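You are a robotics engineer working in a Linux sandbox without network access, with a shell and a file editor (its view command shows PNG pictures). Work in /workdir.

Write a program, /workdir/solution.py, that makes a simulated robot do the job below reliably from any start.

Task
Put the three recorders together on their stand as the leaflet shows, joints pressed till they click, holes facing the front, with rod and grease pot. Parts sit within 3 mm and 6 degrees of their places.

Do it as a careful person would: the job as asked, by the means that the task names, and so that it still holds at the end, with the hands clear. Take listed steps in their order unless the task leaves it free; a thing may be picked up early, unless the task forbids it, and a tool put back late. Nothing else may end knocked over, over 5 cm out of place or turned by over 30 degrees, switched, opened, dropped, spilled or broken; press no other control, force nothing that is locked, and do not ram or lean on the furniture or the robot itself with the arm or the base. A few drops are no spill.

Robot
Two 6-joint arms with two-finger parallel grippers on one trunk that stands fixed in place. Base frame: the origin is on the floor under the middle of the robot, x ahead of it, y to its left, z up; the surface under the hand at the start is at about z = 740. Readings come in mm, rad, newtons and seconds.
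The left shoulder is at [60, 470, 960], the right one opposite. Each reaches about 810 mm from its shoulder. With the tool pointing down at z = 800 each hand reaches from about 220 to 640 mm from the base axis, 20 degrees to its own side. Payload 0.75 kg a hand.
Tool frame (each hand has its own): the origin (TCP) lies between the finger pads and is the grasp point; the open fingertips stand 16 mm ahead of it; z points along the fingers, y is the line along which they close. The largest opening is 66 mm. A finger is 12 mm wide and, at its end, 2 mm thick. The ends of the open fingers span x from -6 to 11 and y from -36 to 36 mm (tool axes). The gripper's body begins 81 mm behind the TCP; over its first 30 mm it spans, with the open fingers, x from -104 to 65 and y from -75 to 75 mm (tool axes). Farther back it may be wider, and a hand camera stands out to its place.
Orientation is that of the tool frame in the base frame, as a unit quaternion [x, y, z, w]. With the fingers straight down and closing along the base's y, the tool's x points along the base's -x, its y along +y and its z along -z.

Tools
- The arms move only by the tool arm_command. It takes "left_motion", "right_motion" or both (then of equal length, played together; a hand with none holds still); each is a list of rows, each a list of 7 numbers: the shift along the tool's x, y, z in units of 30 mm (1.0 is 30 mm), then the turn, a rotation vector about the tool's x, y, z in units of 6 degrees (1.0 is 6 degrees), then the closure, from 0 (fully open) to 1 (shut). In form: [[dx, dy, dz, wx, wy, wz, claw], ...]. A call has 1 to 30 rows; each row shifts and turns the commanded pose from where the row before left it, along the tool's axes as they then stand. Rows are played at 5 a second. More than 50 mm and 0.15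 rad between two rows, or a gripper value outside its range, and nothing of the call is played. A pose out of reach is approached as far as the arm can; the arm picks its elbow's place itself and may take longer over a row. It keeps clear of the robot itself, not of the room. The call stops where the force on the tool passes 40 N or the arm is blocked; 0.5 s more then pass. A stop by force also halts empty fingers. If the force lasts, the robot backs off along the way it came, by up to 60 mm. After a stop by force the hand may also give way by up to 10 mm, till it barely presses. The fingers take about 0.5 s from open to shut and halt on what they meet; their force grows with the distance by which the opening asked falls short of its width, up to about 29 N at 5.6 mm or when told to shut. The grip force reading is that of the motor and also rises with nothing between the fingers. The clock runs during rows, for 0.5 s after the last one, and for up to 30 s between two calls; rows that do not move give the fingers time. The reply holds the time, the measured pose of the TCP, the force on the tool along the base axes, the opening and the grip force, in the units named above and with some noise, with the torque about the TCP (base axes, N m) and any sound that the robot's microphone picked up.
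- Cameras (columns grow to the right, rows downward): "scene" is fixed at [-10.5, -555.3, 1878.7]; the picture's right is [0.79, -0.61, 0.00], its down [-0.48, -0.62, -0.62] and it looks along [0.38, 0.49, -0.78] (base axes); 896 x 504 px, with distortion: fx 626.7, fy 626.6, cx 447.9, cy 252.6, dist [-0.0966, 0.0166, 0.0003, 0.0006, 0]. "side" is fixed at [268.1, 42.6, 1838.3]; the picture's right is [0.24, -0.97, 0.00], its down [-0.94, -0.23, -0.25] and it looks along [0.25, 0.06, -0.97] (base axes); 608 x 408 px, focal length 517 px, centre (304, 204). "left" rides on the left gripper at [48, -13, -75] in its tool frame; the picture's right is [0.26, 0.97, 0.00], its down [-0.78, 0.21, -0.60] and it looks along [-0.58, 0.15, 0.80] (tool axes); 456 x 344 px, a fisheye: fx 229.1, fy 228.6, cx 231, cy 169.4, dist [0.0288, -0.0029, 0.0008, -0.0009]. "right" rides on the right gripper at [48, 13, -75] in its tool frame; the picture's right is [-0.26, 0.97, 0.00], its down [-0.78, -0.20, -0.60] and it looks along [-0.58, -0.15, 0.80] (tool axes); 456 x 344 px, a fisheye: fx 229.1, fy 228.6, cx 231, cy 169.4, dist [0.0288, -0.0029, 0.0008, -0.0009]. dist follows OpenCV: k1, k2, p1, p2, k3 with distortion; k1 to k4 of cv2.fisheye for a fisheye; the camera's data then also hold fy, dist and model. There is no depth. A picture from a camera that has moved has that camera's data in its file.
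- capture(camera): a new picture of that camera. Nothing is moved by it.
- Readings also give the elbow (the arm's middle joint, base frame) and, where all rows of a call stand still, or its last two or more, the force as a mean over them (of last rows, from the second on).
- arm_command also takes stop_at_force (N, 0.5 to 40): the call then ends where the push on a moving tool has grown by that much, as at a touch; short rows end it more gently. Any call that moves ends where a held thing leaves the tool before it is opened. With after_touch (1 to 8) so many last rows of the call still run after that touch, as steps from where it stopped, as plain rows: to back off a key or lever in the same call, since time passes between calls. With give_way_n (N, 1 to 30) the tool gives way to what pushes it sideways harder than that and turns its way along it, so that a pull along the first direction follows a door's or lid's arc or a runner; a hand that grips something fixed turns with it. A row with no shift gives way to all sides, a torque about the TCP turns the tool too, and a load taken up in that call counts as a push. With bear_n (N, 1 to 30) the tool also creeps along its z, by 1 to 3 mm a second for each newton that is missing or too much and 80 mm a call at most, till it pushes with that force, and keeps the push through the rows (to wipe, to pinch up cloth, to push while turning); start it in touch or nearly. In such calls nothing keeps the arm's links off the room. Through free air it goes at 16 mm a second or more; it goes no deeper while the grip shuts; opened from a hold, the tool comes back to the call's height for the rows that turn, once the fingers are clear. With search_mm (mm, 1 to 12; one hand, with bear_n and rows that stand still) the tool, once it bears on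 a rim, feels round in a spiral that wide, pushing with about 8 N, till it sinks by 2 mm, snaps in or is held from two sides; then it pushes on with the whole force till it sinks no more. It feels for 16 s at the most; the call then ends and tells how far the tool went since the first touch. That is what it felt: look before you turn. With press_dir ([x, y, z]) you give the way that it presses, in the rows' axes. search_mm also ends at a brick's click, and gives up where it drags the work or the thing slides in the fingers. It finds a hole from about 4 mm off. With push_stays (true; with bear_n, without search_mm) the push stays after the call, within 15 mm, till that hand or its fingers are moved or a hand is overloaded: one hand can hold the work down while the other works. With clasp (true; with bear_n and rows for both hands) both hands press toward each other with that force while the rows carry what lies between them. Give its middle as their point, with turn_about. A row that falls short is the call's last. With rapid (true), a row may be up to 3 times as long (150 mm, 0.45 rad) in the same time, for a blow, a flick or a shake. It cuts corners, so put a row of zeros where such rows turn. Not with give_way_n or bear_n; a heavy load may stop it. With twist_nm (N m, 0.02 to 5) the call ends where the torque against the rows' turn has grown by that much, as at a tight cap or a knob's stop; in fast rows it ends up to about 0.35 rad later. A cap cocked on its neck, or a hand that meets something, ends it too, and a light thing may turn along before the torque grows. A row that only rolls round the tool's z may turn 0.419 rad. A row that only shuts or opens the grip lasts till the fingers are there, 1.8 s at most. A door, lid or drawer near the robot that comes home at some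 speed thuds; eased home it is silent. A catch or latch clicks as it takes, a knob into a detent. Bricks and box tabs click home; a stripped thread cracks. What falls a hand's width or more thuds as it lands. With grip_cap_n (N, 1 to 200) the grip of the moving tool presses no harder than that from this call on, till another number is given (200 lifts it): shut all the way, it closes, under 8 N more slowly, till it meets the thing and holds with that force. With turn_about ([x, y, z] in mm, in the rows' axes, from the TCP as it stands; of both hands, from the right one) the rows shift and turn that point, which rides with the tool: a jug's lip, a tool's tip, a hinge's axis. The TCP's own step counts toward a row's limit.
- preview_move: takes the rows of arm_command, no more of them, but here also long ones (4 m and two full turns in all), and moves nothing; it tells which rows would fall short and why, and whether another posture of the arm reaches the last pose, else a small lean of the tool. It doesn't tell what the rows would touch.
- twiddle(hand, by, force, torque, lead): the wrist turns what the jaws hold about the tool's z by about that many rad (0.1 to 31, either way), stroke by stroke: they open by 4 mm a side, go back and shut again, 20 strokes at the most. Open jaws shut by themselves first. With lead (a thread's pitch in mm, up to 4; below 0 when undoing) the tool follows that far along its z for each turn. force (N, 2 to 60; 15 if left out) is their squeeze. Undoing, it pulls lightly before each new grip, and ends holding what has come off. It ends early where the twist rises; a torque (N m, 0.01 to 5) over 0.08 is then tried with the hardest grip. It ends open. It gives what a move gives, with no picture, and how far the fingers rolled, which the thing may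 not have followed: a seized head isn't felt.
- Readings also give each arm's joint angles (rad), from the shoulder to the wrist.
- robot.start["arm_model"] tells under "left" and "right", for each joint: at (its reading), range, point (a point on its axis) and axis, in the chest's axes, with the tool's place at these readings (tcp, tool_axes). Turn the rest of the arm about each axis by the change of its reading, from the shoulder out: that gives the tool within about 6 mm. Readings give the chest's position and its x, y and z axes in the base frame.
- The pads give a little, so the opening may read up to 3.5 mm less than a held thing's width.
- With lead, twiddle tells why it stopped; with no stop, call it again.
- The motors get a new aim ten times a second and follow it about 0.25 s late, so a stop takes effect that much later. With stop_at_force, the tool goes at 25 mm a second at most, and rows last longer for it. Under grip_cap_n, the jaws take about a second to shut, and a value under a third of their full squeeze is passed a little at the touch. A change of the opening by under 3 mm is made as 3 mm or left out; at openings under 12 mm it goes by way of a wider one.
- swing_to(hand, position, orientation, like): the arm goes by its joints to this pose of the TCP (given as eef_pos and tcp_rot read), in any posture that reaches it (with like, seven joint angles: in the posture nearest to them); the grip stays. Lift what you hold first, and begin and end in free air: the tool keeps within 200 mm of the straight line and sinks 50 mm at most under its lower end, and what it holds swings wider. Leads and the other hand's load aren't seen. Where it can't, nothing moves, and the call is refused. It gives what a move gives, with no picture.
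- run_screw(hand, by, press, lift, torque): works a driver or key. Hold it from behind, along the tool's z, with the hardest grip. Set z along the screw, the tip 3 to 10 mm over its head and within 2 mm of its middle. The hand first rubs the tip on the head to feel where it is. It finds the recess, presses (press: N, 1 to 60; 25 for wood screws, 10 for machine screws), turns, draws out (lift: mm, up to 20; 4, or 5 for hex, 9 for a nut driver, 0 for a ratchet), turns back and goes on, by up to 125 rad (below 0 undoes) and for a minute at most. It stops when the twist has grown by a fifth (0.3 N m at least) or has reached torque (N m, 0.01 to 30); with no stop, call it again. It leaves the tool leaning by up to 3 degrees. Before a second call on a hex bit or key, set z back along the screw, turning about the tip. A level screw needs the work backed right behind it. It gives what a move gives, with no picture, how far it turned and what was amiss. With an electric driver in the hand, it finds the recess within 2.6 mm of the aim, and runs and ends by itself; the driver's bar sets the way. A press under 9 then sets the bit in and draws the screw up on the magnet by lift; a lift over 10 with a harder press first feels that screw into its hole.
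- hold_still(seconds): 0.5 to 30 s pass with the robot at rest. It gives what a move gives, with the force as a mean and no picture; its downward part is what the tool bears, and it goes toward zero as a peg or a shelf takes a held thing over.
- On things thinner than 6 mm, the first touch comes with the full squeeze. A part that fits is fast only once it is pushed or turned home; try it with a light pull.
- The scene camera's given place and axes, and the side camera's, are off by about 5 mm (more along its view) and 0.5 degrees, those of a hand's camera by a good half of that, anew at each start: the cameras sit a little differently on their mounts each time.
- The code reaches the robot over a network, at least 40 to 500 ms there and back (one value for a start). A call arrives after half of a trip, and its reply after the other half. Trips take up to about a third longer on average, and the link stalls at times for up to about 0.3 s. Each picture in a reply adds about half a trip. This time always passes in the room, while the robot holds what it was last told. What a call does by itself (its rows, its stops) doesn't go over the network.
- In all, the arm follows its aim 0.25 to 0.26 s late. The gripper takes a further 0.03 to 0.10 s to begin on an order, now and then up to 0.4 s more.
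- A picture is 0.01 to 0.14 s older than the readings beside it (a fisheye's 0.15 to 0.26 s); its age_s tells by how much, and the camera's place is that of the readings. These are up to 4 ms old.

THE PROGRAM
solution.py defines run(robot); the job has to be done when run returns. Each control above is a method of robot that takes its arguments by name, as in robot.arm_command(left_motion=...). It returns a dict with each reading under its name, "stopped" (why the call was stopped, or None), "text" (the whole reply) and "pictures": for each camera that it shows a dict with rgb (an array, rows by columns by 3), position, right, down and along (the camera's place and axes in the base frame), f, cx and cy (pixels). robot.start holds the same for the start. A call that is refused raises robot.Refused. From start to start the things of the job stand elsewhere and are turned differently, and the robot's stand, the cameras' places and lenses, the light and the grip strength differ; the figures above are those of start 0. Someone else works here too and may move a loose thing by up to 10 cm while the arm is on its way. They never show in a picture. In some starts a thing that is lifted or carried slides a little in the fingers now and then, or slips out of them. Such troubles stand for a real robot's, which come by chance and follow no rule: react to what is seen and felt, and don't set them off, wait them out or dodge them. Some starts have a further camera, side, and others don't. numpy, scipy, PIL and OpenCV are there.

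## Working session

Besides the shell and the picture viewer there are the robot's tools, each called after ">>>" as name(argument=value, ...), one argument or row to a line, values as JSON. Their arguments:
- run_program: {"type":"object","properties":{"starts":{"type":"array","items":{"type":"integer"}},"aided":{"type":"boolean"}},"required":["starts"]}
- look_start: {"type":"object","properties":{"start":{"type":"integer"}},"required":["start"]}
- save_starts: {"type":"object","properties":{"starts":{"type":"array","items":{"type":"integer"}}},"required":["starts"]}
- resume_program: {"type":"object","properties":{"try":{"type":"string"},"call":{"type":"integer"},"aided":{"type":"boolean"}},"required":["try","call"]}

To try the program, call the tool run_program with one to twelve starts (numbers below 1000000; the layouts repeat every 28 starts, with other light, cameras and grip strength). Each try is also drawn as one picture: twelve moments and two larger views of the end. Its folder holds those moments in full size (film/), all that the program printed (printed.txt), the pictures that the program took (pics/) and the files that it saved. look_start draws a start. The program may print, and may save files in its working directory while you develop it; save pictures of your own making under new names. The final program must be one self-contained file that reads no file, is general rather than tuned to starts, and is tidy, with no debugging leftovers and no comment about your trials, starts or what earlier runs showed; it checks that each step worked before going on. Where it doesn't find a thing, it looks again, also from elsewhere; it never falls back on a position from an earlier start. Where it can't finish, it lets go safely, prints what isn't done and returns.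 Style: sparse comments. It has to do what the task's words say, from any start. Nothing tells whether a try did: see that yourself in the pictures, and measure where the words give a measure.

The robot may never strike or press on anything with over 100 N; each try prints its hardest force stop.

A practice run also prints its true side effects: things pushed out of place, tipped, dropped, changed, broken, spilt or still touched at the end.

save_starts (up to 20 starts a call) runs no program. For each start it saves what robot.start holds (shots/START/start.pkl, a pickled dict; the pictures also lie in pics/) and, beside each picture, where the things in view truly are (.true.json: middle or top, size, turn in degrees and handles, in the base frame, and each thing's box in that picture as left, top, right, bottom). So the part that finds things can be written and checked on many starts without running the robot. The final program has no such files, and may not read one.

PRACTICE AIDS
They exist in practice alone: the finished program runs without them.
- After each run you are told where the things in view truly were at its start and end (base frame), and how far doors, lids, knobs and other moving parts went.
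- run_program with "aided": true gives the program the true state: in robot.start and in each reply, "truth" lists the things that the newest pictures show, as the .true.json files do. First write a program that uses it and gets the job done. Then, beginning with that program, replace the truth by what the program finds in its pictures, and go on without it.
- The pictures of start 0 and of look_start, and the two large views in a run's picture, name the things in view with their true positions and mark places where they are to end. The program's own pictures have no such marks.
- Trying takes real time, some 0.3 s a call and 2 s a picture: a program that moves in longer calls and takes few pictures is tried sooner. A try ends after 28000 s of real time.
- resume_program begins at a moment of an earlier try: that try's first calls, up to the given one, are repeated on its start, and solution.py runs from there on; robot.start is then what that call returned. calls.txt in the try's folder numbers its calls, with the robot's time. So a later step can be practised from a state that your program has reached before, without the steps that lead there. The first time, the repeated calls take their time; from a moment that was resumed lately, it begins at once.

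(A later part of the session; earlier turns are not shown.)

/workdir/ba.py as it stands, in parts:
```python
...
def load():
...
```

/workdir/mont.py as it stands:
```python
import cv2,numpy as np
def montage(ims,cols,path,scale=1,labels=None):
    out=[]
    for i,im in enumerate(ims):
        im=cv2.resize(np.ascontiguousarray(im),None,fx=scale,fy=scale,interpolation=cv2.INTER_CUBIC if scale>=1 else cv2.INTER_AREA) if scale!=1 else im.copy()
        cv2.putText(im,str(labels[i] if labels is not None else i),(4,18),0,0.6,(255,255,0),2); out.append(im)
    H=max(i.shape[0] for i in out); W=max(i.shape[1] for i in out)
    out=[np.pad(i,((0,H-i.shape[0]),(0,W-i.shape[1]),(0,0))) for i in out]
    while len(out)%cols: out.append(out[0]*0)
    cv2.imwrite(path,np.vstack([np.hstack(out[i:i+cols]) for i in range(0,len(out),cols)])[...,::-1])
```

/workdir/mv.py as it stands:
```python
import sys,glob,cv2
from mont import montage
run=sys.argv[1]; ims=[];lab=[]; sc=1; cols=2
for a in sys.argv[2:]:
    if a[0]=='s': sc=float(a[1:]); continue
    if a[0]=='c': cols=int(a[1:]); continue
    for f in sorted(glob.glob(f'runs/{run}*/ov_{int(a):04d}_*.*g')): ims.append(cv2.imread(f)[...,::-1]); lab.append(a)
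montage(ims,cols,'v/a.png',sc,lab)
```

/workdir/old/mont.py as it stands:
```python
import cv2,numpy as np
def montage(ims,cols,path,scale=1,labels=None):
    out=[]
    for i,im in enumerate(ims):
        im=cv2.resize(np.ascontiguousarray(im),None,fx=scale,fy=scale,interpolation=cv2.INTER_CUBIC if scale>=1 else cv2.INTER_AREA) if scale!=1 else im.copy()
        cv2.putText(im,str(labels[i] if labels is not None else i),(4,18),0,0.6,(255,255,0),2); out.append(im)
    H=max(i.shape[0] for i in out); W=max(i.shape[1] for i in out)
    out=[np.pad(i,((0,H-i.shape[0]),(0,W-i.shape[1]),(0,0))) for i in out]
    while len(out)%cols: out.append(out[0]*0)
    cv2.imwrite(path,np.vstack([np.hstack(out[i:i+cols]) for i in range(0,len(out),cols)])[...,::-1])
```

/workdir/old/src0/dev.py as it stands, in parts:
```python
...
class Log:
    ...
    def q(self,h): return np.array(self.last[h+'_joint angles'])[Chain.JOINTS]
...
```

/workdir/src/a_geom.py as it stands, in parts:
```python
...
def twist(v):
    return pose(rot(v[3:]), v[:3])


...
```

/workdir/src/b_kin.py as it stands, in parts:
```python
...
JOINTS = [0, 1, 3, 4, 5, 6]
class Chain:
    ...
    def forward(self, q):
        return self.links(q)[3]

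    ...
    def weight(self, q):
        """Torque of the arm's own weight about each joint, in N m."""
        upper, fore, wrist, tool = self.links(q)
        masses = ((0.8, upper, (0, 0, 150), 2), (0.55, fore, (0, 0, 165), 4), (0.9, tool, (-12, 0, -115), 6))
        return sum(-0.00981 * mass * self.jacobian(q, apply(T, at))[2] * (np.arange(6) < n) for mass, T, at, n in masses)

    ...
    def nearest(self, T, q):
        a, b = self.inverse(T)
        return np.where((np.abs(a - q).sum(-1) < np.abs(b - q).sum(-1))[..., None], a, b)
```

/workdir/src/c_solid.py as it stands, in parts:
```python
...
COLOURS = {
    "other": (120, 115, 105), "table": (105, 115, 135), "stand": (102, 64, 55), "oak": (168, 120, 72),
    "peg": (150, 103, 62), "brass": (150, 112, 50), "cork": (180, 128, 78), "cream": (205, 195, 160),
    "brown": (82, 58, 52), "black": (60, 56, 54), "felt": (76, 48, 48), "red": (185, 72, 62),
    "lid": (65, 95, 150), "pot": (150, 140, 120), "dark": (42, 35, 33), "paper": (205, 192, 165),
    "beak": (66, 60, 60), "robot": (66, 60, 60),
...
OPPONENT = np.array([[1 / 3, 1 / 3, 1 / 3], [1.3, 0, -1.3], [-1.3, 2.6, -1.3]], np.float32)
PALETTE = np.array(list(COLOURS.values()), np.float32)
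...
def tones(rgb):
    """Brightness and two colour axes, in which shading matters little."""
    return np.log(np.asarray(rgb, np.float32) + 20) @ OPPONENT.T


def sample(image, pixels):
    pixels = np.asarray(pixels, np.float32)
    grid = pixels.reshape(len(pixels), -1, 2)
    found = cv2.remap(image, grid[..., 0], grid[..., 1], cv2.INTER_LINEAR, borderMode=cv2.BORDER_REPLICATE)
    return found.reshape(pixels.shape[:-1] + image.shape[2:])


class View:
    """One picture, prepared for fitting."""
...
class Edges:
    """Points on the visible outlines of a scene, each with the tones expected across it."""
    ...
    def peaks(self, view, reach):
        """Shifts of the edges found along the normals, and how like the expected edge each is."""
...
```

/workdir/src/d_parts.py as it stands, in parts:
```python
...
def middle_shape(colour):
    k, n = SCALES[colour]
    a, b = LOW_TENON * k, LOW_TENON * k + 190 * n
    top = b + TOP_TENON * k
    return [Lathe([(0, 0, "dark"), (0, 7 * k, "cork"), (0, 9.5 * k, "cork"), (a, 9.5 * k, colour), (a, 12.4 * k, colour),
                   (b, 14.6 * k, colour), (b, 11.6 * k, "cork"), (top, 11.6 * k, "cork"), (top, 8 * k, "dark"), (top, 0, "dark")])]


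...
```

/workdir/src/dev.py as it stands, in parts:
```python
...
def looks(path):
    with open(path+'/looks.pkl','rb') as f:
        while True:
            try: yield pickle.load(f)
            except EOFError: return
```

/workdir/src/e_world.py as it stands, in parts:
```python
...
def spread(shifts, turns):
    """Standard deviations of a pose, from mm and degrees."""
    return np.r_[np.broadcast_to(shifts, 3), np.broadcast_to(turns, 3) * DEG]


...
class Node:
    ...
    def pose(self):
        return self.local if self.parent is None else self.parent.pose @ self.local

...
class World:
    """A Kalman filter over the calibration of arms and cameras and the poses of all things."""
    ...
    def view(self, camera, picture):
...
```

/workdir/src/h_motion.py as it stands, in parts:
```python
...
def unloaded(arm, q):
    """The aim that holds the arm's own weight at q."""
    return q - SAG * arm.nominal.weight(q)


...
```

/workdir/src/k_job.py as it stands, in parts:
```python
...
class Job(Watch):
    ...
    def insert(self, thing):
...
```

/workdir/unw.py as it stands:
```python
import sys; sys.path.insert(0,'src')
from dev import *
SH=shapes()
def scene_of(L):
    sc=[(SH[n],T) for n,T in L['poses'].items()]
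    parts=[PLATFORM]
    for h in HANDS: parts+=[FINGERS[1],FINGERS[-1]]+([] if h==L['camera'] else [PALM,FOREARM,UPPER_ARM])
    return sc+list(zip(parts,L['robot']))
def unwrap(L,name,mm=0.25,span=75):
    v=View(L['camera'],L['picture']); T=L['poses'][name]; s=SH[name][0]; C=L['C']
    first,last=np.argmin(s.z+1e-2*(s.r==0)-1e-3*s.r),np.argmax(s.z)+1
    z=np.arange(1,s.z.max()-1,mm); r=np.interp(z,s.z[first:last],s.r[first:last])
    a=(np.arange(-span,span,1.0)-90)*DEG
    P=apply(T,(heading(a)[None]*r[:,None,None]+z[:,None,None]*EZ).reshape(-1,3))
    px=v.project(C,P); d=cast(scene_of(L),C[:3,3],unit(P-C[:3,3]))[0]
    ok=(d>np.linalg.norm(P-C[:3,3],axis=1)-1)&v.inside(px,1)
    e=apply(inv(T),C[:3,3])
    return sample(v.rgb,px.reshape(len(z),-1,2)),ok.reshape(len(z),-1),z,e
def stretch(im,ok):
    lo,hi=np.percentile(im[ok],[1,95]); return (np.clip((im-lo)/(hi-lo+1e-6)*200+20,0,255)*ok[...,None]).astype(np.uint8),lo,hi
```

```bash
cd /workdir; cat > fr.py <<'E'
import sys; sys.path.insert(0,'src')
from dev import *
def series(run):
    D=pickle.load(open(run+'/log.pkl','rb')); W=World(D['start']); out={h:[] for h in HANDS}; prev=D['start']
    aim={h:W.arms[h].q.copy() for h in HANDS}; seg={h:0 for h in HANDS}
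    for i,(name,kw,r) in enumerate(D['log']):
        if name=='swing_to':
            h=kw['hand']; a=W.arms[h]; aim[h]=a.nominal.nearest(pose(Rotation.from_quat(kw['orientation']).as_matrix(),kw['position']),np.array(kw['like'])[JOINTS]); seg[h]+=1; prev=r
        if name!='arm_command': continue
        h=[k for k in kw if k.endswith('_motion')][0][:-7]; rows=np.array(kw[h+'_motion']); a=W.arms[h]
        q0=np.array(prev[h+'_joint angles'])[JOINTS]; q1=np.array(r[h+'_joint angles'])[JOINTS]
        T=a.nominal.forward(aim[h]); qs=[aim[h]]
        for row in rows: T=T@twist(row[:6]*spread(30,6)); qs.append(a.nominal.nearest(T,qs[-1]))
        if 'out of reach' in r['text'] or r.get('stopped') or np.isnan(qs[-1]).any(): aim[h]=unloaded(a,q1); seg[h]+=1
        else:
            out[h].append(dict(i=i+1,seg=seg[h],q0=q0,q=q1,a0=aim[h],a=qs[-1],last=qs[-1]-qs[-2],n=len(rows),tau=a.nominal.weight(q1),f=r[h+'_force'])); aim[h]=qs[-1]
        prev=r
    return out
if __name__=='__main__':
    S=series('runs/'+sys.argv[1]); h=sys.argv[2]
    for e in S[h]:
        if int(sys.argv[3])<=e['i']<=int(sys.argv[4]): print('%3d s%d n%2d'%(e['i'],e['seg'],e['n']),'dq',*['%6.2f'%v for v in np.clip((e['q']-e['q0'])/DEG,-99,99)],' lean',*['%5.2f'%v for v in (e['a']-e['q'])/DEG],' tau',*['%4.1f'%v for v in e['tau'][1:5]])
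E
python3 fr.py 016_start0 right 32 92
```

```text
 32 s1 n18 dq  24.01  -8.31  33.92  42.57  30.71  41.08  lean  0.05 -3.01  0.30 -1.08 -0.98  0.47  tau  8.5  3.8  0.1  0.5
 34 s1 n13 dq -12.89   1.72  -4.87  53.63   5.39  13.18  lean -0.09 -1.32 -0.32  0.91 -0.48 -0.94  tau  8.7  3.8 -0.2  0.3
 36 s1 n13 dq -21.03 -29.68  26.36 -48.99  32.31 -18.79  lean -0.39 -2.51  0.28 -0.44 -0.53 -0.85  tau  6.4  3.6  0.1  0.1
 38 s1 n28 dq -27.44  35.18  -8.37  71.28  15.01 -99.00  lean -0.14 -0.16 -2.27  0.62  0.74  0.00  tau  7.6  2.5 -0.5 -0.5
 40 s1 n12 dq   3.67   8.02 -21.54 -20.23   9.57  18.16  lean -0.10 -0.16 -2.70  0.61  1.07  0.13  tau  8.2  2.8 -0.5 -0.4
 42 s1 n17 dq  -1.20 -17.82  18.45 -70.30 -67.67  88.92  lean -0.08 -2.44 -0.83  0.40 -0.90 -0.61  tau  8.2  3.6  0.0  0.5
 43 s1 n16 dq  -5.21  -4.01  25.50 -81.65 -86.23  82.39  lean -0.13 -0.46 -1.18  0.15 -1.19  0.03  tau  6.8  2.3 -0.4  0.5
 44 s1 n 3 dq   0.00   0.00   0.06   0.00  -0.11   0.00  lean -0.13 -0.46 -1.23  0.15 -1.07  0.03  tau  6.7  2.3 -0.4  0.5
 46 s1 n 1 dq   1.20   0.92  -0.29   0.80   0.40   0.00  lean -0.20 -0.50 -2.00  0.04 -0.80  0.63  tau  6.8  2.3 -0.4  0.5
 47 s1 n 1 dq  -0.46   0.00  -0.57  -0.63  -0.06   0.92  lean -0.25 -0.64 -1.77  0.15 -0.73  0.38  tau  6.8  2.3 -0.4  0.5
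 49 s1 n 5 dq   4.30   3.09  -2.01   3.50   2.81  -0.52  lean  0.01 -0.20 -1.97  0.65 -0.71 -0.02  tau  7.0  2.3 -0.4  0.5
 50 s1 n 1 dq   0.06   0.40  -0.23   0.63   0.06   0.00  lean -0.04 -0.23 -1.91  0.52 -0.89 -0.46  tau  7.0  2.3 -0.4  0.5
 51 s1 n 1 dq   0.00   0.00   0.00   0.00   0.00  -0.17  lean -0.23 -0.18 -1.71  0.41 -1.17 -0.67  tau  7.0  2.3 -0.4  0.5
 52 s1 n 1 dq   0.00   0.00   0.00  -0.11  -0.40  -0.52  lean -0.29 -0.54 -1.29  0.23 -0.91 -0.35  tau  7.0  2.3 -0.4  0.5
 53 s1 n 1 dq  -0.06   0.00   0.00   0.00   0.00   0.11  lean -0.25 -0.78 -1.20  0.27 -0.43  0.02  tau  7.0  2.3 -0.4  0.5
 54 s1 n 3 dq  -0.11   0.00   0.00   0.00   0.00   0.06  lean -0.14 -0.78 -1.20  0.27 -0.43 -0.04  tau  7.0  2.3 -0.4  0.5
 55 s1 n 5 dq   0.00  -6.13   1.89  -2.41  -0.57   4.93  lean -0.21 -1.76 -1.52 -0.13 -1.05  0.56  tau  6.8  2.5 -0.5  0.5
 57 s1 n23 dq  59.87  14.73 -38.10  99.00  34.49 -99.00  lean -0.00 -1.53  0.09 -2.35  0.80  1.55  tau  8.9  3.8  0.3 -0.1
 59 s1 n 1 dq   0.11   0.17   0.80  -2.98   0.97   3.32  lean  0.03 -1.40  0.59 -2.94  0.31  2.18  tau  8.9  3.8  0.3 -0.0
 64 s1 n 2 dq   0.00  -0.40   0.57  -0.40  -0.63   0.63  lean  0.18 -3.13  0.21 -2.88 -0.17  2.16  tau  8.8  3.8  0.3 -0.0
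 66 s1 n 1 dq   0.11  -0.11  -0.40  -0.11  -0.17   0.00  lean  0.10 -1.36 -0.88 -1.79 -0.02  1.24  tau  8.8  3.8  0.3 -0.0
 67 s1 n 1 dq   0.00   0.00  -0.29   0.34  -0.11   0.00  lean -0.13 -1.01 -0.91 -1.68  0.55  0.91  tau  8.9  3.8  0.3 -0.0
 68 s1 n 1 dq   0.00   0.52  -0.17   0.29   0.29  -0.63  lean -0.21 -1.10 -0.95 -1.80  0.50  1.10  tau  8.9  3.8  0.3 -0.0
 73 s1 n 2 dq   0.00  -0.29   0.92   0.29   0.11   0.11  lean -0.21 -3.01 -0.01 -2.80  0.38  1.77  tau  8.8  3.8  0.3 -0.0
 75 s1 n 1 dq   0.00  -0.11   0.00  -3.09   0.11   3.21  lean -0.27 -1.46 -0.89 -1.33  0.34 -0.01  tau  8.9  3.8  0.3 -0.0
 78 s1 n 1 dq   0.00   0.00   0.29  -0.69   0.29   0.57  lean -0.14 -0.83 -0.62 -1.69  0.14  0.63  tau  8.8  3.8  0.3 -0.0
 79 s1 n 1 dq   0.11   0.80  -0.52  -0.34  -0.80   0.34  lean -0.14 -0.96 -0.80 -2.00  0.39  1.05  tau  8.9  3.8  0.3  0.0
 80 s1 n 1 dq   0.00   0.00   0.80  -0.69   0.69   0.80  lean -0.33 -2.36 -0.80 -1.47  0.43  0.61  tau  8.8  3.8  0.3  0.0
 81 s1 n 1 dq  -0.23  -0.11   0.00   0.29   0.11  -0.23  lean -0.13 -2.43 -1.77 -1.14 -0.09  0.31  tau  8.8  3.8  0.3  0.0
 82 s1 n 3 dq   0.23   0.69  -1.60  -0.80  -0.23   0.92  lean -0.08 -0.78 -0.85 -2.57  0.20  1.68  tau  8.9  3.8  0.3  0.0
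 83 s1 n 4 dq   0.00   0.23   0.63   1.15   0.00  -1.09  lean -0.08 -1.29 -0.23 -2.24  0.00  1.32  tau  8.9  3.8  0.3  0.0
 84 s1 n 5 dq   0.06   3.27  -0.69  -6.82   0.00   7.16  lean -0.24 -0.87 -0.64 -2.64  0.44  1.87  tau  8.9  3.7  0.3  0.1
 85 s1 n 2 dq   0.00   0.00  -0.11   0.29   0.00  -0.40  lean -0.21 -1.50 -0.23 -2.83  0.32  2.20  tau  8.9  3.7  0.3  0.1
 86 s1 n 3 dq   0.00   0.00   0.00   0.63   0.00  -0.69  lean -0.21 -1.50 -0.23 -3.46  0.32  2.89  tau  8.9  3.7  0.3  0.1
 87 s1 n 5 dq   2.01  -8.19  14.32 -10.94  -1.38  13.18  lean -0.07 -3.08  0.22 -2.63 -0.42  1.95  tau  8.4  3.5  0.3  0.2
 88 s1 n 3 dq   0.00  -0.17   0.06  -0.06  -0.23   0.34  lean -0.07 -2.91  0.16 -2.57 -0.19  1.61  tau  8.4  3.5  0.3  0.3
 91 s1 n19 dq -18.28   8.59 -10.14 -99.00 -10.89  99.00  lean -0.28 -1.04 -0.02  0.70 -0.73 -1.20  tau  8.8  3.6 -0.3  0.5
```

```bash
cd /workdir; cat > t.py <<'E'
from fr import *
import glob
res={}
for run in ['runs/016_start0','runs/016_start1']+glob.glob('runs/01[0-3]*'):
  try: S=series(run)
  except Exception as e: continue
  for h in HANDS:
    L=S[h]
    for j in range(6):
      last=None
      for e in L:
        dq=(e['q']-e['q0'])[j]/DEG
        if abs(dq)<0.15 or dq*e['last'][j]<=0: continue
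        if last and last['seg']==e['seg'] and np.abs(last['q']-e['q']).max()<10*DEG and (last['q']-last['q0'])[j]*dq<0 and abs(e['q'][4])>0.6 and abs(e['f'][2])<8:
            F=np.sign(dq)*((e['a']-e['q'])-(last['a']-last['q']))[j]/DEG/2
            res.setdefault(j,{}).setdefault((run[-8:],h),[]).append((abs(e['tau'][j]),F))
        last=e
for j,d in res.items():
    print('joint',j+1)
    for k,v in d.items():
        v=np.array(v)
        if len(v)<6: continue
        v=v[np.argsort(v[:,0])]; parts=np.array_split(v,3)
        print('  ',k,len(v),' | '.join('tau %.1f F %.2f+-%.2f'%(p[:,0].mean(),np.median(p[:,1]),p[:,1].std()) for p in parts))
E
python3 t.py
```

```text
joint 1
   ('6_start0', 'left') 24 tau 0.0 F 0.10+-0.07 | tau 0.0 F 0.11+-0.08 | tau 0.0 F 0.16+-0.07
   ('6_start0', 'right') 6 tau 0.0 F -0.00+-0.03 | tau 0.0 F 0.12+-0.01 | tau 0.0 F 0.07+-0.02
   ('6_start1', 'right') 9 tau 0.0 F 0.13+-0.04 | tau 0.0 F 0.17+-0.02 | tau 0.0 F 0.16+-0.06
joint 2
   ('6_start0', 'left') 25 tau 4.8 F 0.60+-0.18 | tau 6.3 F 0.83+-0.13 | tau 7.6 F 0.83+-0.10
   ('6_start0', 'right') 8 tau 7.3 F 0.76+-0.05 | tau 7.8 F 0.96+-0.08 | tau 8.4 F 0.89+-0.08
   ('6_start1', 'right') 24 tau 6.5 F 0.84+-0.08 | tau 7.0 F 0.77+-0.11 | tau 7.3 F 0.83+-0.12
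joint 3
   ('6_start0', 'left') 37 tau 2.2 F 0.40+-0.13 | tau 2.9 F 0.34+-0.15 | tau 3.6 F 0.40+-0.22
   ('6_start0', 'right') 15 tau 3.0 F 0.19+-0.09 | tau 3.2 F 0.35+-0.16 | tau 3.4 F 0.29+-0.07
   ('6_start1', 'right') 33 tau 2.3 F 0.31+-0.09 | tau 2.5 F 0.25+-0.07 | tau 3.1 F 0.23+-0.07
joint 4
   ('6_start0', 'left') 55 tau 0.0 F 0.04+-0.16 | tau 0.1 F 0.10+-0.17 | tau 0.3 F 0.12+-0.14
   ('6_start0', 'right') 20 tau 0.0 F 0.05+-0.09 | tau 0.1 F 0.08+-0.11 | tau 0.4 F 0.12+-0.16
   ('6_start1', 'right') 26 tau 0.2 F 0.22+-0.28 | tau 0.3 F 0.17+-0.20 | tau 0.3 F 0.15+-0.10
   ('_start22', 'left') 8 tau 0.0 F 0.15+-0.03 | tau 0.4 F 0.07+-0.04 | tau 0.6 F 0.45+-0.04
joint 5
   ('6_start0', 'left') 50 tau 0.1 F 0.22+-0.13 | tau 0.3 F 0.15+-0.13 | tau 0.7 F 0.13+-0.11
   ('6_start0', 'right') 18 tau 0.1 F 0.13+-0.15 | tau 0.2 F 0.10+-0.19 | tau 0.6 F 0.11+-0.08
   ('6_start1', 'right') 32 tau 0.1 F 0.17+-0.13 | tau 0.2 F 0.15+-0.09 | tau 0.3 F 0.12+-0.07
joint 6
   ('6_start0', 'left') 59 tau 0.0 F -0.01+-0.14 | tau 0.0 F 0.07+-0.14 | tau 0.0 F 0.06+-0.16
   ('6_start0', 'right') 21 tau 0.0 F 0.20+-0.13 | tau 0.0 F 0.10+-0.06 | tau 0.0 F 0.12+-0.17
   ('6_start1', 'right') 37 tau 0.0 F 0.18+-0.29 | tau 0.0 F 0.15+-0.14 | tau 0.0 F 0.08+-0.13
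   ('_start22', 'left') 7 tau 0.0 F 0.02+-0.05 | tau 0.0 F 0.44+-0.17 | tau 0.0 F -0.03+-0.07
```

```bash
cd /workdir; python3 mv.py 016_start0 324 326 517 585 s0.75 c2; grep -v '^ *#[0-9]* [a-z]* *$' runs/016_start1/dev.txt | sed 's/np.float64//g' | cut -c1-170 | grep -v hint | head -48
```

```text
    locate scene leaflet 0.73 [754.11 107.88] -91 193 0.89 was -1.00 0
    locate scene leaflet 0.67 [755.43  80.99] -89 193 0.87 was -1.00 171
    locate scene long rest 0.63 [ 425.55 -101.57] -89 93 0.62 was -1.00 0
    locate scene long rest 0.52 [ 418.42 -102.99] -178 81 0.36 was -1.00 58
    locate scene long rest 0.52 [ 425.81 -100.74] 3 88 0.35 was -1.00 58
    locate scene stand 0.79 [435.99 148.04] -27 163 0.60 was -1.00 0
    locate scene stand 0.79 [435.99 148.04] 153 165 0.47 was -1.00 98
    locate scene stand 0.66 [433.7  152.77] 148 165 0.47 was -1.00 98
    locate scene stand 0.66 [433.7  152.77] -32 163 0.60 was -1.00 98
    locate scene short rest 0.59 [404.69 396.55] -119 88 0.62 was -1.00 0
    locate scene short rest 0.46 [412.34 398.68] -130 88 0.64 was -1.00 55
    recheck brown middle 0.31
    #9 left brown middle:67/0.3
    face [(284, (0.3028169014084507)), (285, (0.656140350877193))]
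    face [(236, (0.3177966101694915)), (231, (0.6926406926406926))]
    locate right brown foot 0.63 [ 442.2 -248.8] 0 83 0.92 was -1.00 0
    locate right black foot 0.56 [ 516.25 -296.77] 0 50 0.96 was -1.00 0
    locate right black foot 0.54 [ 515.79 -296.35] 0 50 0.96 was -1.00 48
    locate left cream foot 0.66 [402.72 572.66] 0 71 1.00 was -1.00 0
    locate left pot 0.75 [607.13 568.31] 0 29 0.93 was -1.00 0
    face [(287, (0.3588850174216028)), (288, (0.6805555555555556))]
    face [(263, (0.33079847908745247)), (277, (0.6425992779783394))]
    marks brown foot px 97/104 at 168 like 0.79 odds 0.94
    face [(241, (0.3070539419087137)), (236, (0.6822033898305084))]
    recheck brown middle 0.02
    #31 right brown middle:48/0.2
    face [(242, (0.4132231404958678)), (236, (0.7415254237288136))]
    == checkpoint survey call 31 clock 88.0 cpu 15 [stand [-0.8 -1.8 -0. ] tilt 0.0/0 yaw -29.0/-29.0]
    face black foot 0.27 right [ 85. -26.   2.]
    recheck long rest 0.09
    locate right long rest 0.28 [461.89 -72.95] -15 112 0.10 was 0.09 12
    locate right long rest 0.27 [460.41 -76.9 ] -110 81 0.15 was 0.09 12
    locate right long rest 0.26 [464.32 -79.48] 165 102 0.15 was 0.09 12
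    marks black foot px 0/258 at 174 like 0.00 odds 0.06
    #35 right long rest:62/0.2
    face black foot 0.25 right [ 91. 177.  44.]
    marks black foot px 113/163 at 130 like 0.63 odds 0.35
    face black foot 0.33 right [ 97. 130.  42.]
    marks black foot px 0/137 at -134 like 0.00 odds 0.29
    marks brown foot px 0/251 at 162 like 0.00 odds 0.96
    face black foot 0.30 right [86. 67. 31.]
    marks brown foot px 0/176 at 162 like 0.00 odds 0.96
    marks black foot px 0/190 at -134 like 0.00 odds 0.44
    face black foot 0.42 right [ 82. -84.  38.]
    recheck long rest -0.14
    marks black foot px 157/218 at -128 like 0.80 odds 1.00
    #48 right leaflet:34/0.0 long rest:29/0.2
    marks brown foot px 0/65 at 162 like 0.00 odds 0.98
```

View /workdir/v/a.png

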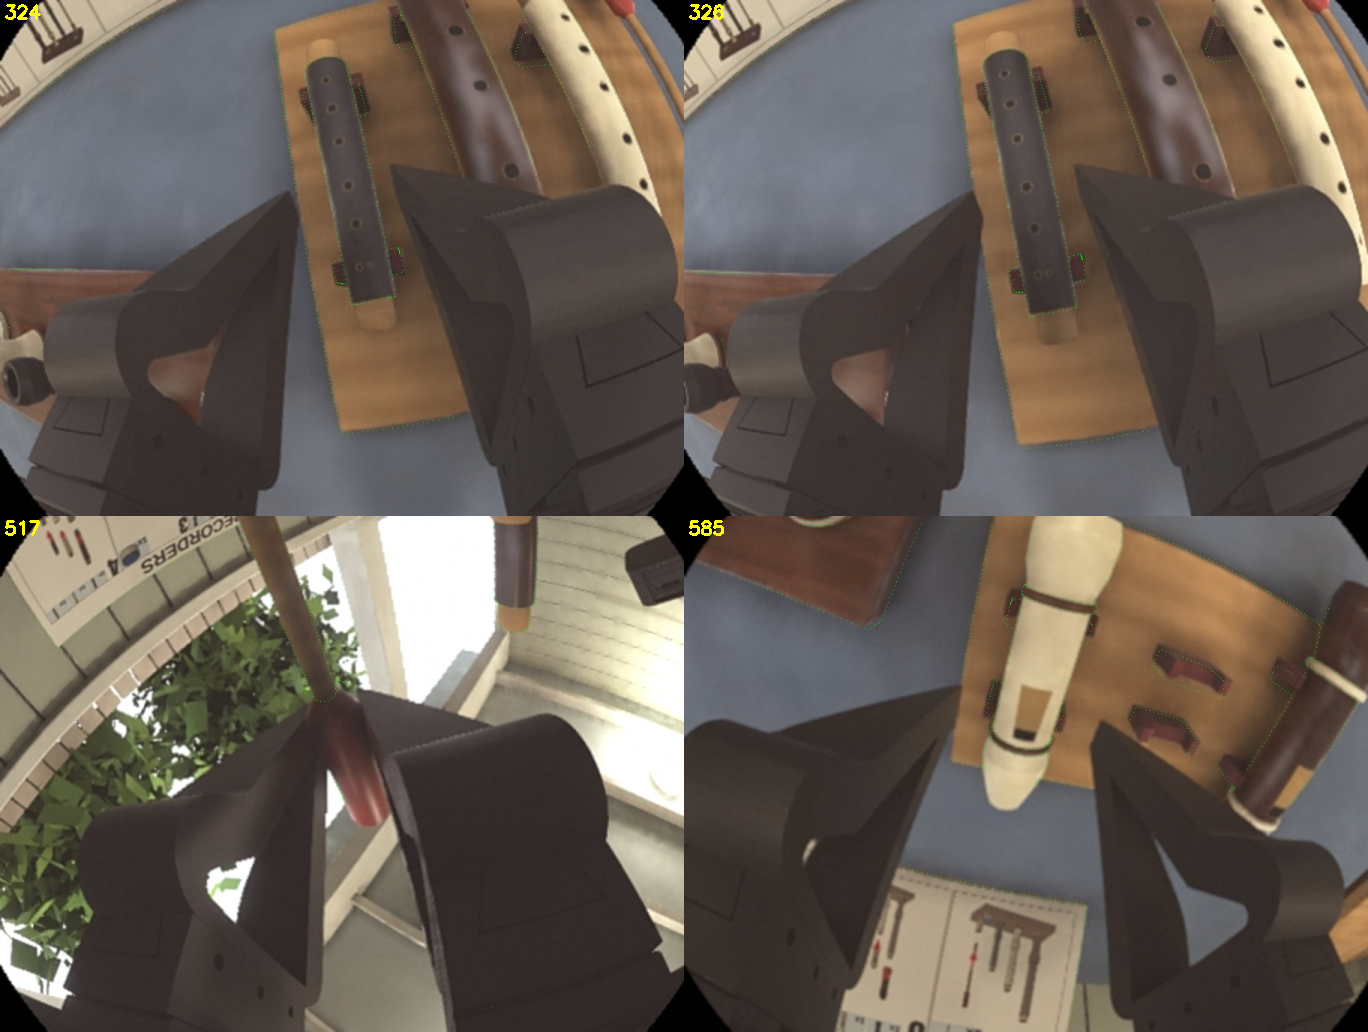

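```bash
cd /workdir; export OMP_NUM_THREADS=1 OPENBLAS_NUM_THREADS=1; python3 prof.py middle 016_start0 && cp v/a.png v/b.png; python3 prof.py head 016_start0; python3 -c "
import cv2,numpy as np
a=cv2.imread('v/b.png');b=cv2.imread('v/a.png');cv2.imwrite('v/a.png',np.r_[a[250:],b[:620]])"
```

```text
black middle 15
brown middle 14
cream middle 9
black head 1
```

View /workdir/v/a.png

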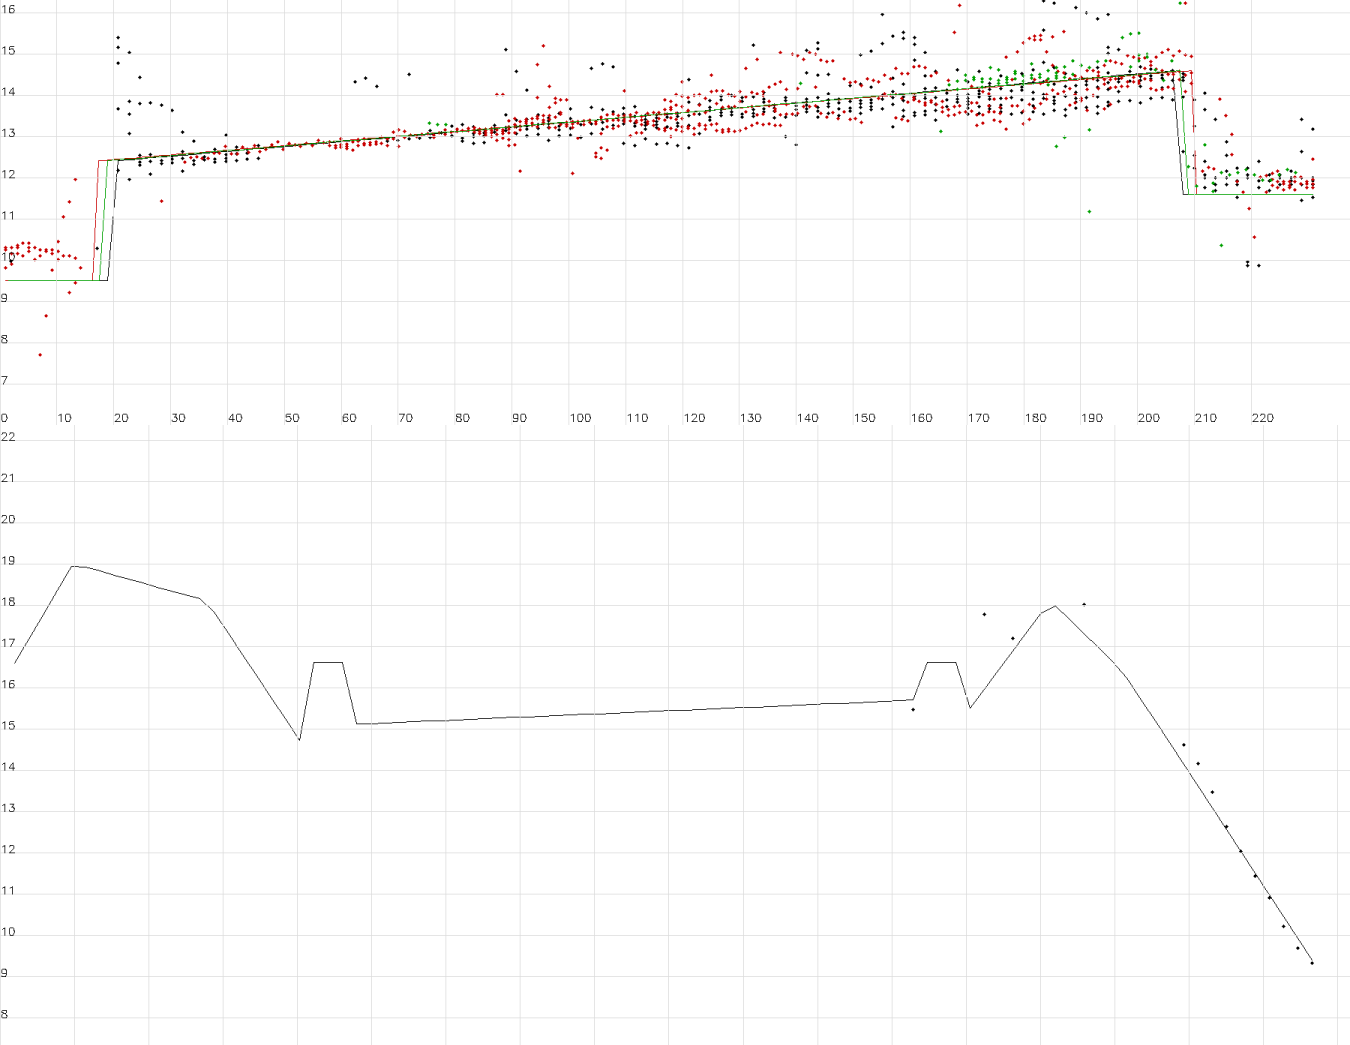

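```bash
cd /workdir; export OMP_NUM_THREADS=1 OPENBLAS_NUM_THREADS=1; python3 - <<'E'
def sub(path,a,b,n=1):
    s=open(path).read(); assert s.count(a)>=1,(path,a); open(path,'w').write(s.replace(a,b,n))
sub('src/d_parts.py','(0, 9.5 * k, "cork"), (a, 9.5 * k, colour)','(0, 10.1 * k, "cork"), (a, 10.1 * k, colour)')
sub('src/d_parts.py','(b, 11.6 * k, "cork"), (top, 11.6 * k, "cork")','(b, 11.9 * k, "cork"), (top, 11.9 * k, "cork")')
E
cat > ev.py <<'E'
from unw import *
import glob,collections
def load(runs,step=1):
    out=[]
    for r in runs:
        for L in list(looks(r))[::step]:
            if L['camera'] not in HANDS: continue
            v=View(L['camera'],L['picture']); names=list(L['poses']); E=Edges(v,L['C'],scene_of(L),range(len(names)),4.0)
            v.rgb=v.rgb.astype(np.uint8)
            out.append((r,L['n'],v,E,names))
    return out
if __name__=='__main__':
    pickle.dump(load(['runs/016_start0'],2)+load(['runs/016_start1'],2)+load(sorted(glob.glob('runs/015*')),2),open('/tmp/ev.pkl','wb'))
E
python3 ev.py; cat > t.py <<'E'
from ev import *
D=pickle.load(open('/tmp/ev.pkl','rb'))
acc=collections.defaultdict(list)
for r,n,v,E,names in D:
    v.rgb=v.rgb.astype(np.float32)
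    # colours 3 px either side of the edge, relative to table-ish exposure
    for side,k in ((-1,1),(1,6)):
        c=sample(v.rgb,E.pixels+side*2.8*E.normals); same=(E.paint[:,k]==E.paint[:,3 if side<0 else 4])&(E.paint[:,0 if side<0 else 7]==E.paint[:,k])
        for p in np.unique(E.paint[:,k]): acc[p].append(tones(c[same&(E.paint[:,k]==p)]))
    v.rgb=None
for p,l in sorted(acc.items()):
    t=np.concatenate(l)
    if len(t)<100: continue
    o=np.argsort(t[:,0]); q=[np.median(t[i],0) for i in np.array_split(o,7)]
    rgb=[np.exp(x@np.linalg.inv(OPPONENT.T))-20 for x in q]
    print('%-6s %6d'%(list(COLOURS)[p],len(t)),PALETTE[p].astype(int),' '.join('%d/%d/%d'%tuple(c) for c in rgb))
E
python3 t.py
```

```text
other    6613 [120 115 105] 85/79/62 120/111/91 137/128/105 150/141/115 162/153/125 182/172/141 247/246/242
table   27455 [105 115 135] 75/71/71 87/84/86 95/94/96 101/101/105 107/108/112 114/116/121 125/128/133
stand   11933 [102  64  55] 73/52/44 85/59/48 92/65/53 99/70/58 107/77/64 117/87/74 135/113/107
oak     20248 [168 120  72] 80/60/47 99/74/54 113/84/60 128/95/66 143/107/74 161/120/81 186/140/93
peg      2324 [150 103  62] 93/67/48 105/76/53 117/85/58 127/92/62 136/99/66 148/108/72 171/127/85
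brass    2247 [150 112  50] 76/51/37 99/73/47 113/85/54 129/98/60 147/112/67 164/128/77 195/156/94
cork     2437 [180 128  78] 104/78/57 126/94/66 144/108/74 158/119/81 171/128/87 185/139/93 204/156/102
cream   11438 [205 195 160] 113/98/80 138/121/97 156/138/111 175/156/126 197/177/142 221/201/160 242/228/186
brown   14750 [82 58 52] 62/47/40 69/53/45 74/57/49 80/62/54 87/69/59 98/80/71 118/103/95
black    8251 [60 56 54] 53/44/40 58/49/44 62/53/48 66/57/52 71/62/57 78/69/64 94/85/78
felt     5189 [76 48 48] 55/41/36 64/46/40 71/50/44 77/55/48 86/60/52 96/68/58 122/90/69
red      1439 [185  72  62] 113/54/47 132/65/57 156/72/62 170/76/67 182/81/70 197/87/74 205/98/82
lid       588 [ 65  95 150] 54/56/66 67/73/90 74/83/106 78/90/117 82/95/123 87/102/135 97/114/148
pot       258 [150 140 120] 88/76/65 103/91/78 119/107/93 128/117/105 143/131/115 152/140/124 157/147/134
dark     1775 [42 35 33] 41/33/30 44/35/32 47/38/35 50/41/37 56/46/42 73/60/49 100/84/65
paper    6549 [205 192 165] 137/123/104 156/141/120 166/151/128 176/160/137 189/172/146 203/186/156 219/203/172
```

```bash
cd /workdir; export OMP_NUM_THREADS=1 OPENBLAS_NUM_THREADS=1; cat > t.py <<'E'
from ev import *
D=pickle.load(open('/tmp/ev.pkl','rb'))
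base=Edges.expected
def variant(changes):
    pal=PALETTE.copy()
    for k,v in changes.items(): pal[PAINT[k]]=pal[PAINT[k]]*v if np.isscalar(v) else v
    def f(self,view):
        beyond = sample(view.rgb, self.pixels[:, None] + 4.5 * np.sign(ACROSS)[:, None] * self.normals[:, None])
        return np.where((self.paint == PAINT["other"])[..., None], beyond, pal[self.paint])
    return f
shade=dict(oak=0.6,peg=0.65,cork=0.65,brass=0.6,cream=0.65,pot=0.7,red=0.7,lid=0.8)
glare=dict(stand=(150,128,125))
V={'0':[base],'shade':[base,variant(shade)],'glare':[base,variant(glare)],'both1':[base,variant({**shade,**glare})],'both2':[base,variant(shade),variant(glare)],
   'mid':[variant(dict(oak=0.85,peg=0.88,cork=0.88,cream=0.9,brass=0.88,stand=(100,68,58))),variant({**shade,**glare})],
   'mid2':[variant(dict(oak=0.9,peg=0.9,cork=0.9,cream=0.9,brass=0.9,stand=(100,68,58))),variant({**shade,'stand':(100,68,58)}),variant({**glare,'peg':0.8,'brass':0.8})]}
res={k:collections.defaultdict(list) for k in V}
for r,n,v,E,names in D:
    v.rgb=v.rgb.astype(np.float32)
    if not len(E): continue
    ok=(E.paint!=PAINT['felt']).all(1)
    for key,fs in V.items():
        m=[]
        for f in fs:
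            Edges.expected=f; s,l=E.peaks(v,9); m.append([(l*np.exp(-0.5*(s-c)**2)).sum(1) for c in (0,-6,6)])
        m=np.max(m,0)>0.25
        for k in np.unique(E.owner):
            i=(E.owner==k)&ok
            if i.sum()>=25: res[key][names[k] if 'foot' not in names[k] or 1 else 'foot'].append(m[:,i].mean(1))
    v.rgb=None
print(' '*17,*['%-16s'%k for k in V])
for name in sorted(res['0']):
    print('%-13s%3d'%(name,len(res['0'][name])),*['%.2f %3.0f%% %.2f  '%(a[:,0].mean(),100*(a[:,0]<0.35).mean(),a[:,1:].mean()) for a in [np.array(res[k][name]) for k in V]])
E
python3 t.py
```

```text
                  0                shade            glare            both1            both2            mid              mid2            
black foot    68 0.81   0% 0.04   0.81   0% 0.04   0.86   0% 0.04   0.86   0% 0.04   0.86   0% 0.04   0.86   0% 0.04   0.86   0% 0.04  
black head    32 0.74   0% 0.03   0.78   0% 0.03   0.74   0% 0.03   0.78   0% 0.03   0.78   0% 0.03   0.76   0% 0.03   0.78   0% 0.03  
black middle  45 0.72   2% 0.00   0.76   2% 0.00   0.74   2% 0.00   0.78   2% 0.00   0.78   2% 0.00   0.76   4% 0.00   0.78   2% 0.00  
brown foot    62 0.81   0% 0.01   0.82   0% 0.01   0.82   0% 0.01   0.82   0% 0.01   0.82   0% 0.01   0.80   0% 0.01   0.83   0% 0.01  
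brown head    41 0.73   0% 0.02   0.76   0% 0.02   0.73   0% 0.02   0.76   0% 0.02   0.76   0% 0.02   0.74   0% 0.02   0.76   0% 0.02  
brown middle  64 0.64   6% 0.01   0.69   3% 0.01   0.65   6% 0.01   0.69   3% 0.01   0.69   3% 0.01   0.67   5% 0.01   0.70   3% 0.01  
cream foot    39 0.83   0% 0.01   0.87   0% 0.01   0.86   0% 0.01   0.89   0% 0.02   0.89   0% 0.02   0.88   0% 0.02   0.89   0% 0.02  
cream head    43 0.83   0% 0.02   0.86   0% 0.03   0.83   0% 0.02   0.86   0% 0.03   0.87   0% 0.03   0.86   0% 0.03   0.87   0% 0.03  
cream middle  48 0.80   6% 0.01   0.84   2% 0.02   0.80   6% 0.01   0.84   2% 0.02   0.84   2% 0.02   0.83   2% 0.02   0.84   2% 0.02  
leaflet       80 0.81   4% 0.02   0.81   4% 0.02   0.81   4% 0.02   0.81   4% 0.02   0.81   4% 0.02   0.81   4% 0.02   0.81   4% 0.02  
long rest     76 0.83   0% 0.00   0.86   0% 0.00   0.83   0% 0.00   0.86   0% 0.00   0.86   0% 0.00   0.81   1% 0.00   0.86   0% 0.00  
pot           15 0.88   0% 0.01   0.91   0% 0.01   0.90   0% 0.01   0.92   0% 0.01   0.92   0% 0.01   0.91   0% 0.01   0.92   0% 0.01  
rod           41 0.86   2% 0.01   0.89   2% 0.01   0.86   2% 0.01   0.89   2% 0.01   0.89   2% 0.01   0.88   2% 0.01   0.89   2% 0.01  
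short rest    39 0.92   0% 0.00   0.94   0% 0.00   0.92   0% 0.00   0.94   0% 0.00   0.94   0% 0.00   0.89   0% 0.00   0.94   0% 0.00  
stand         78 0.61   8% 0.00   0.63   5% 0.01   0.72   1% 0.01   0.73   1% 0.01   0.73   1% 0.01   0.70   1% 0.01   0.71   1% 0.01  
```

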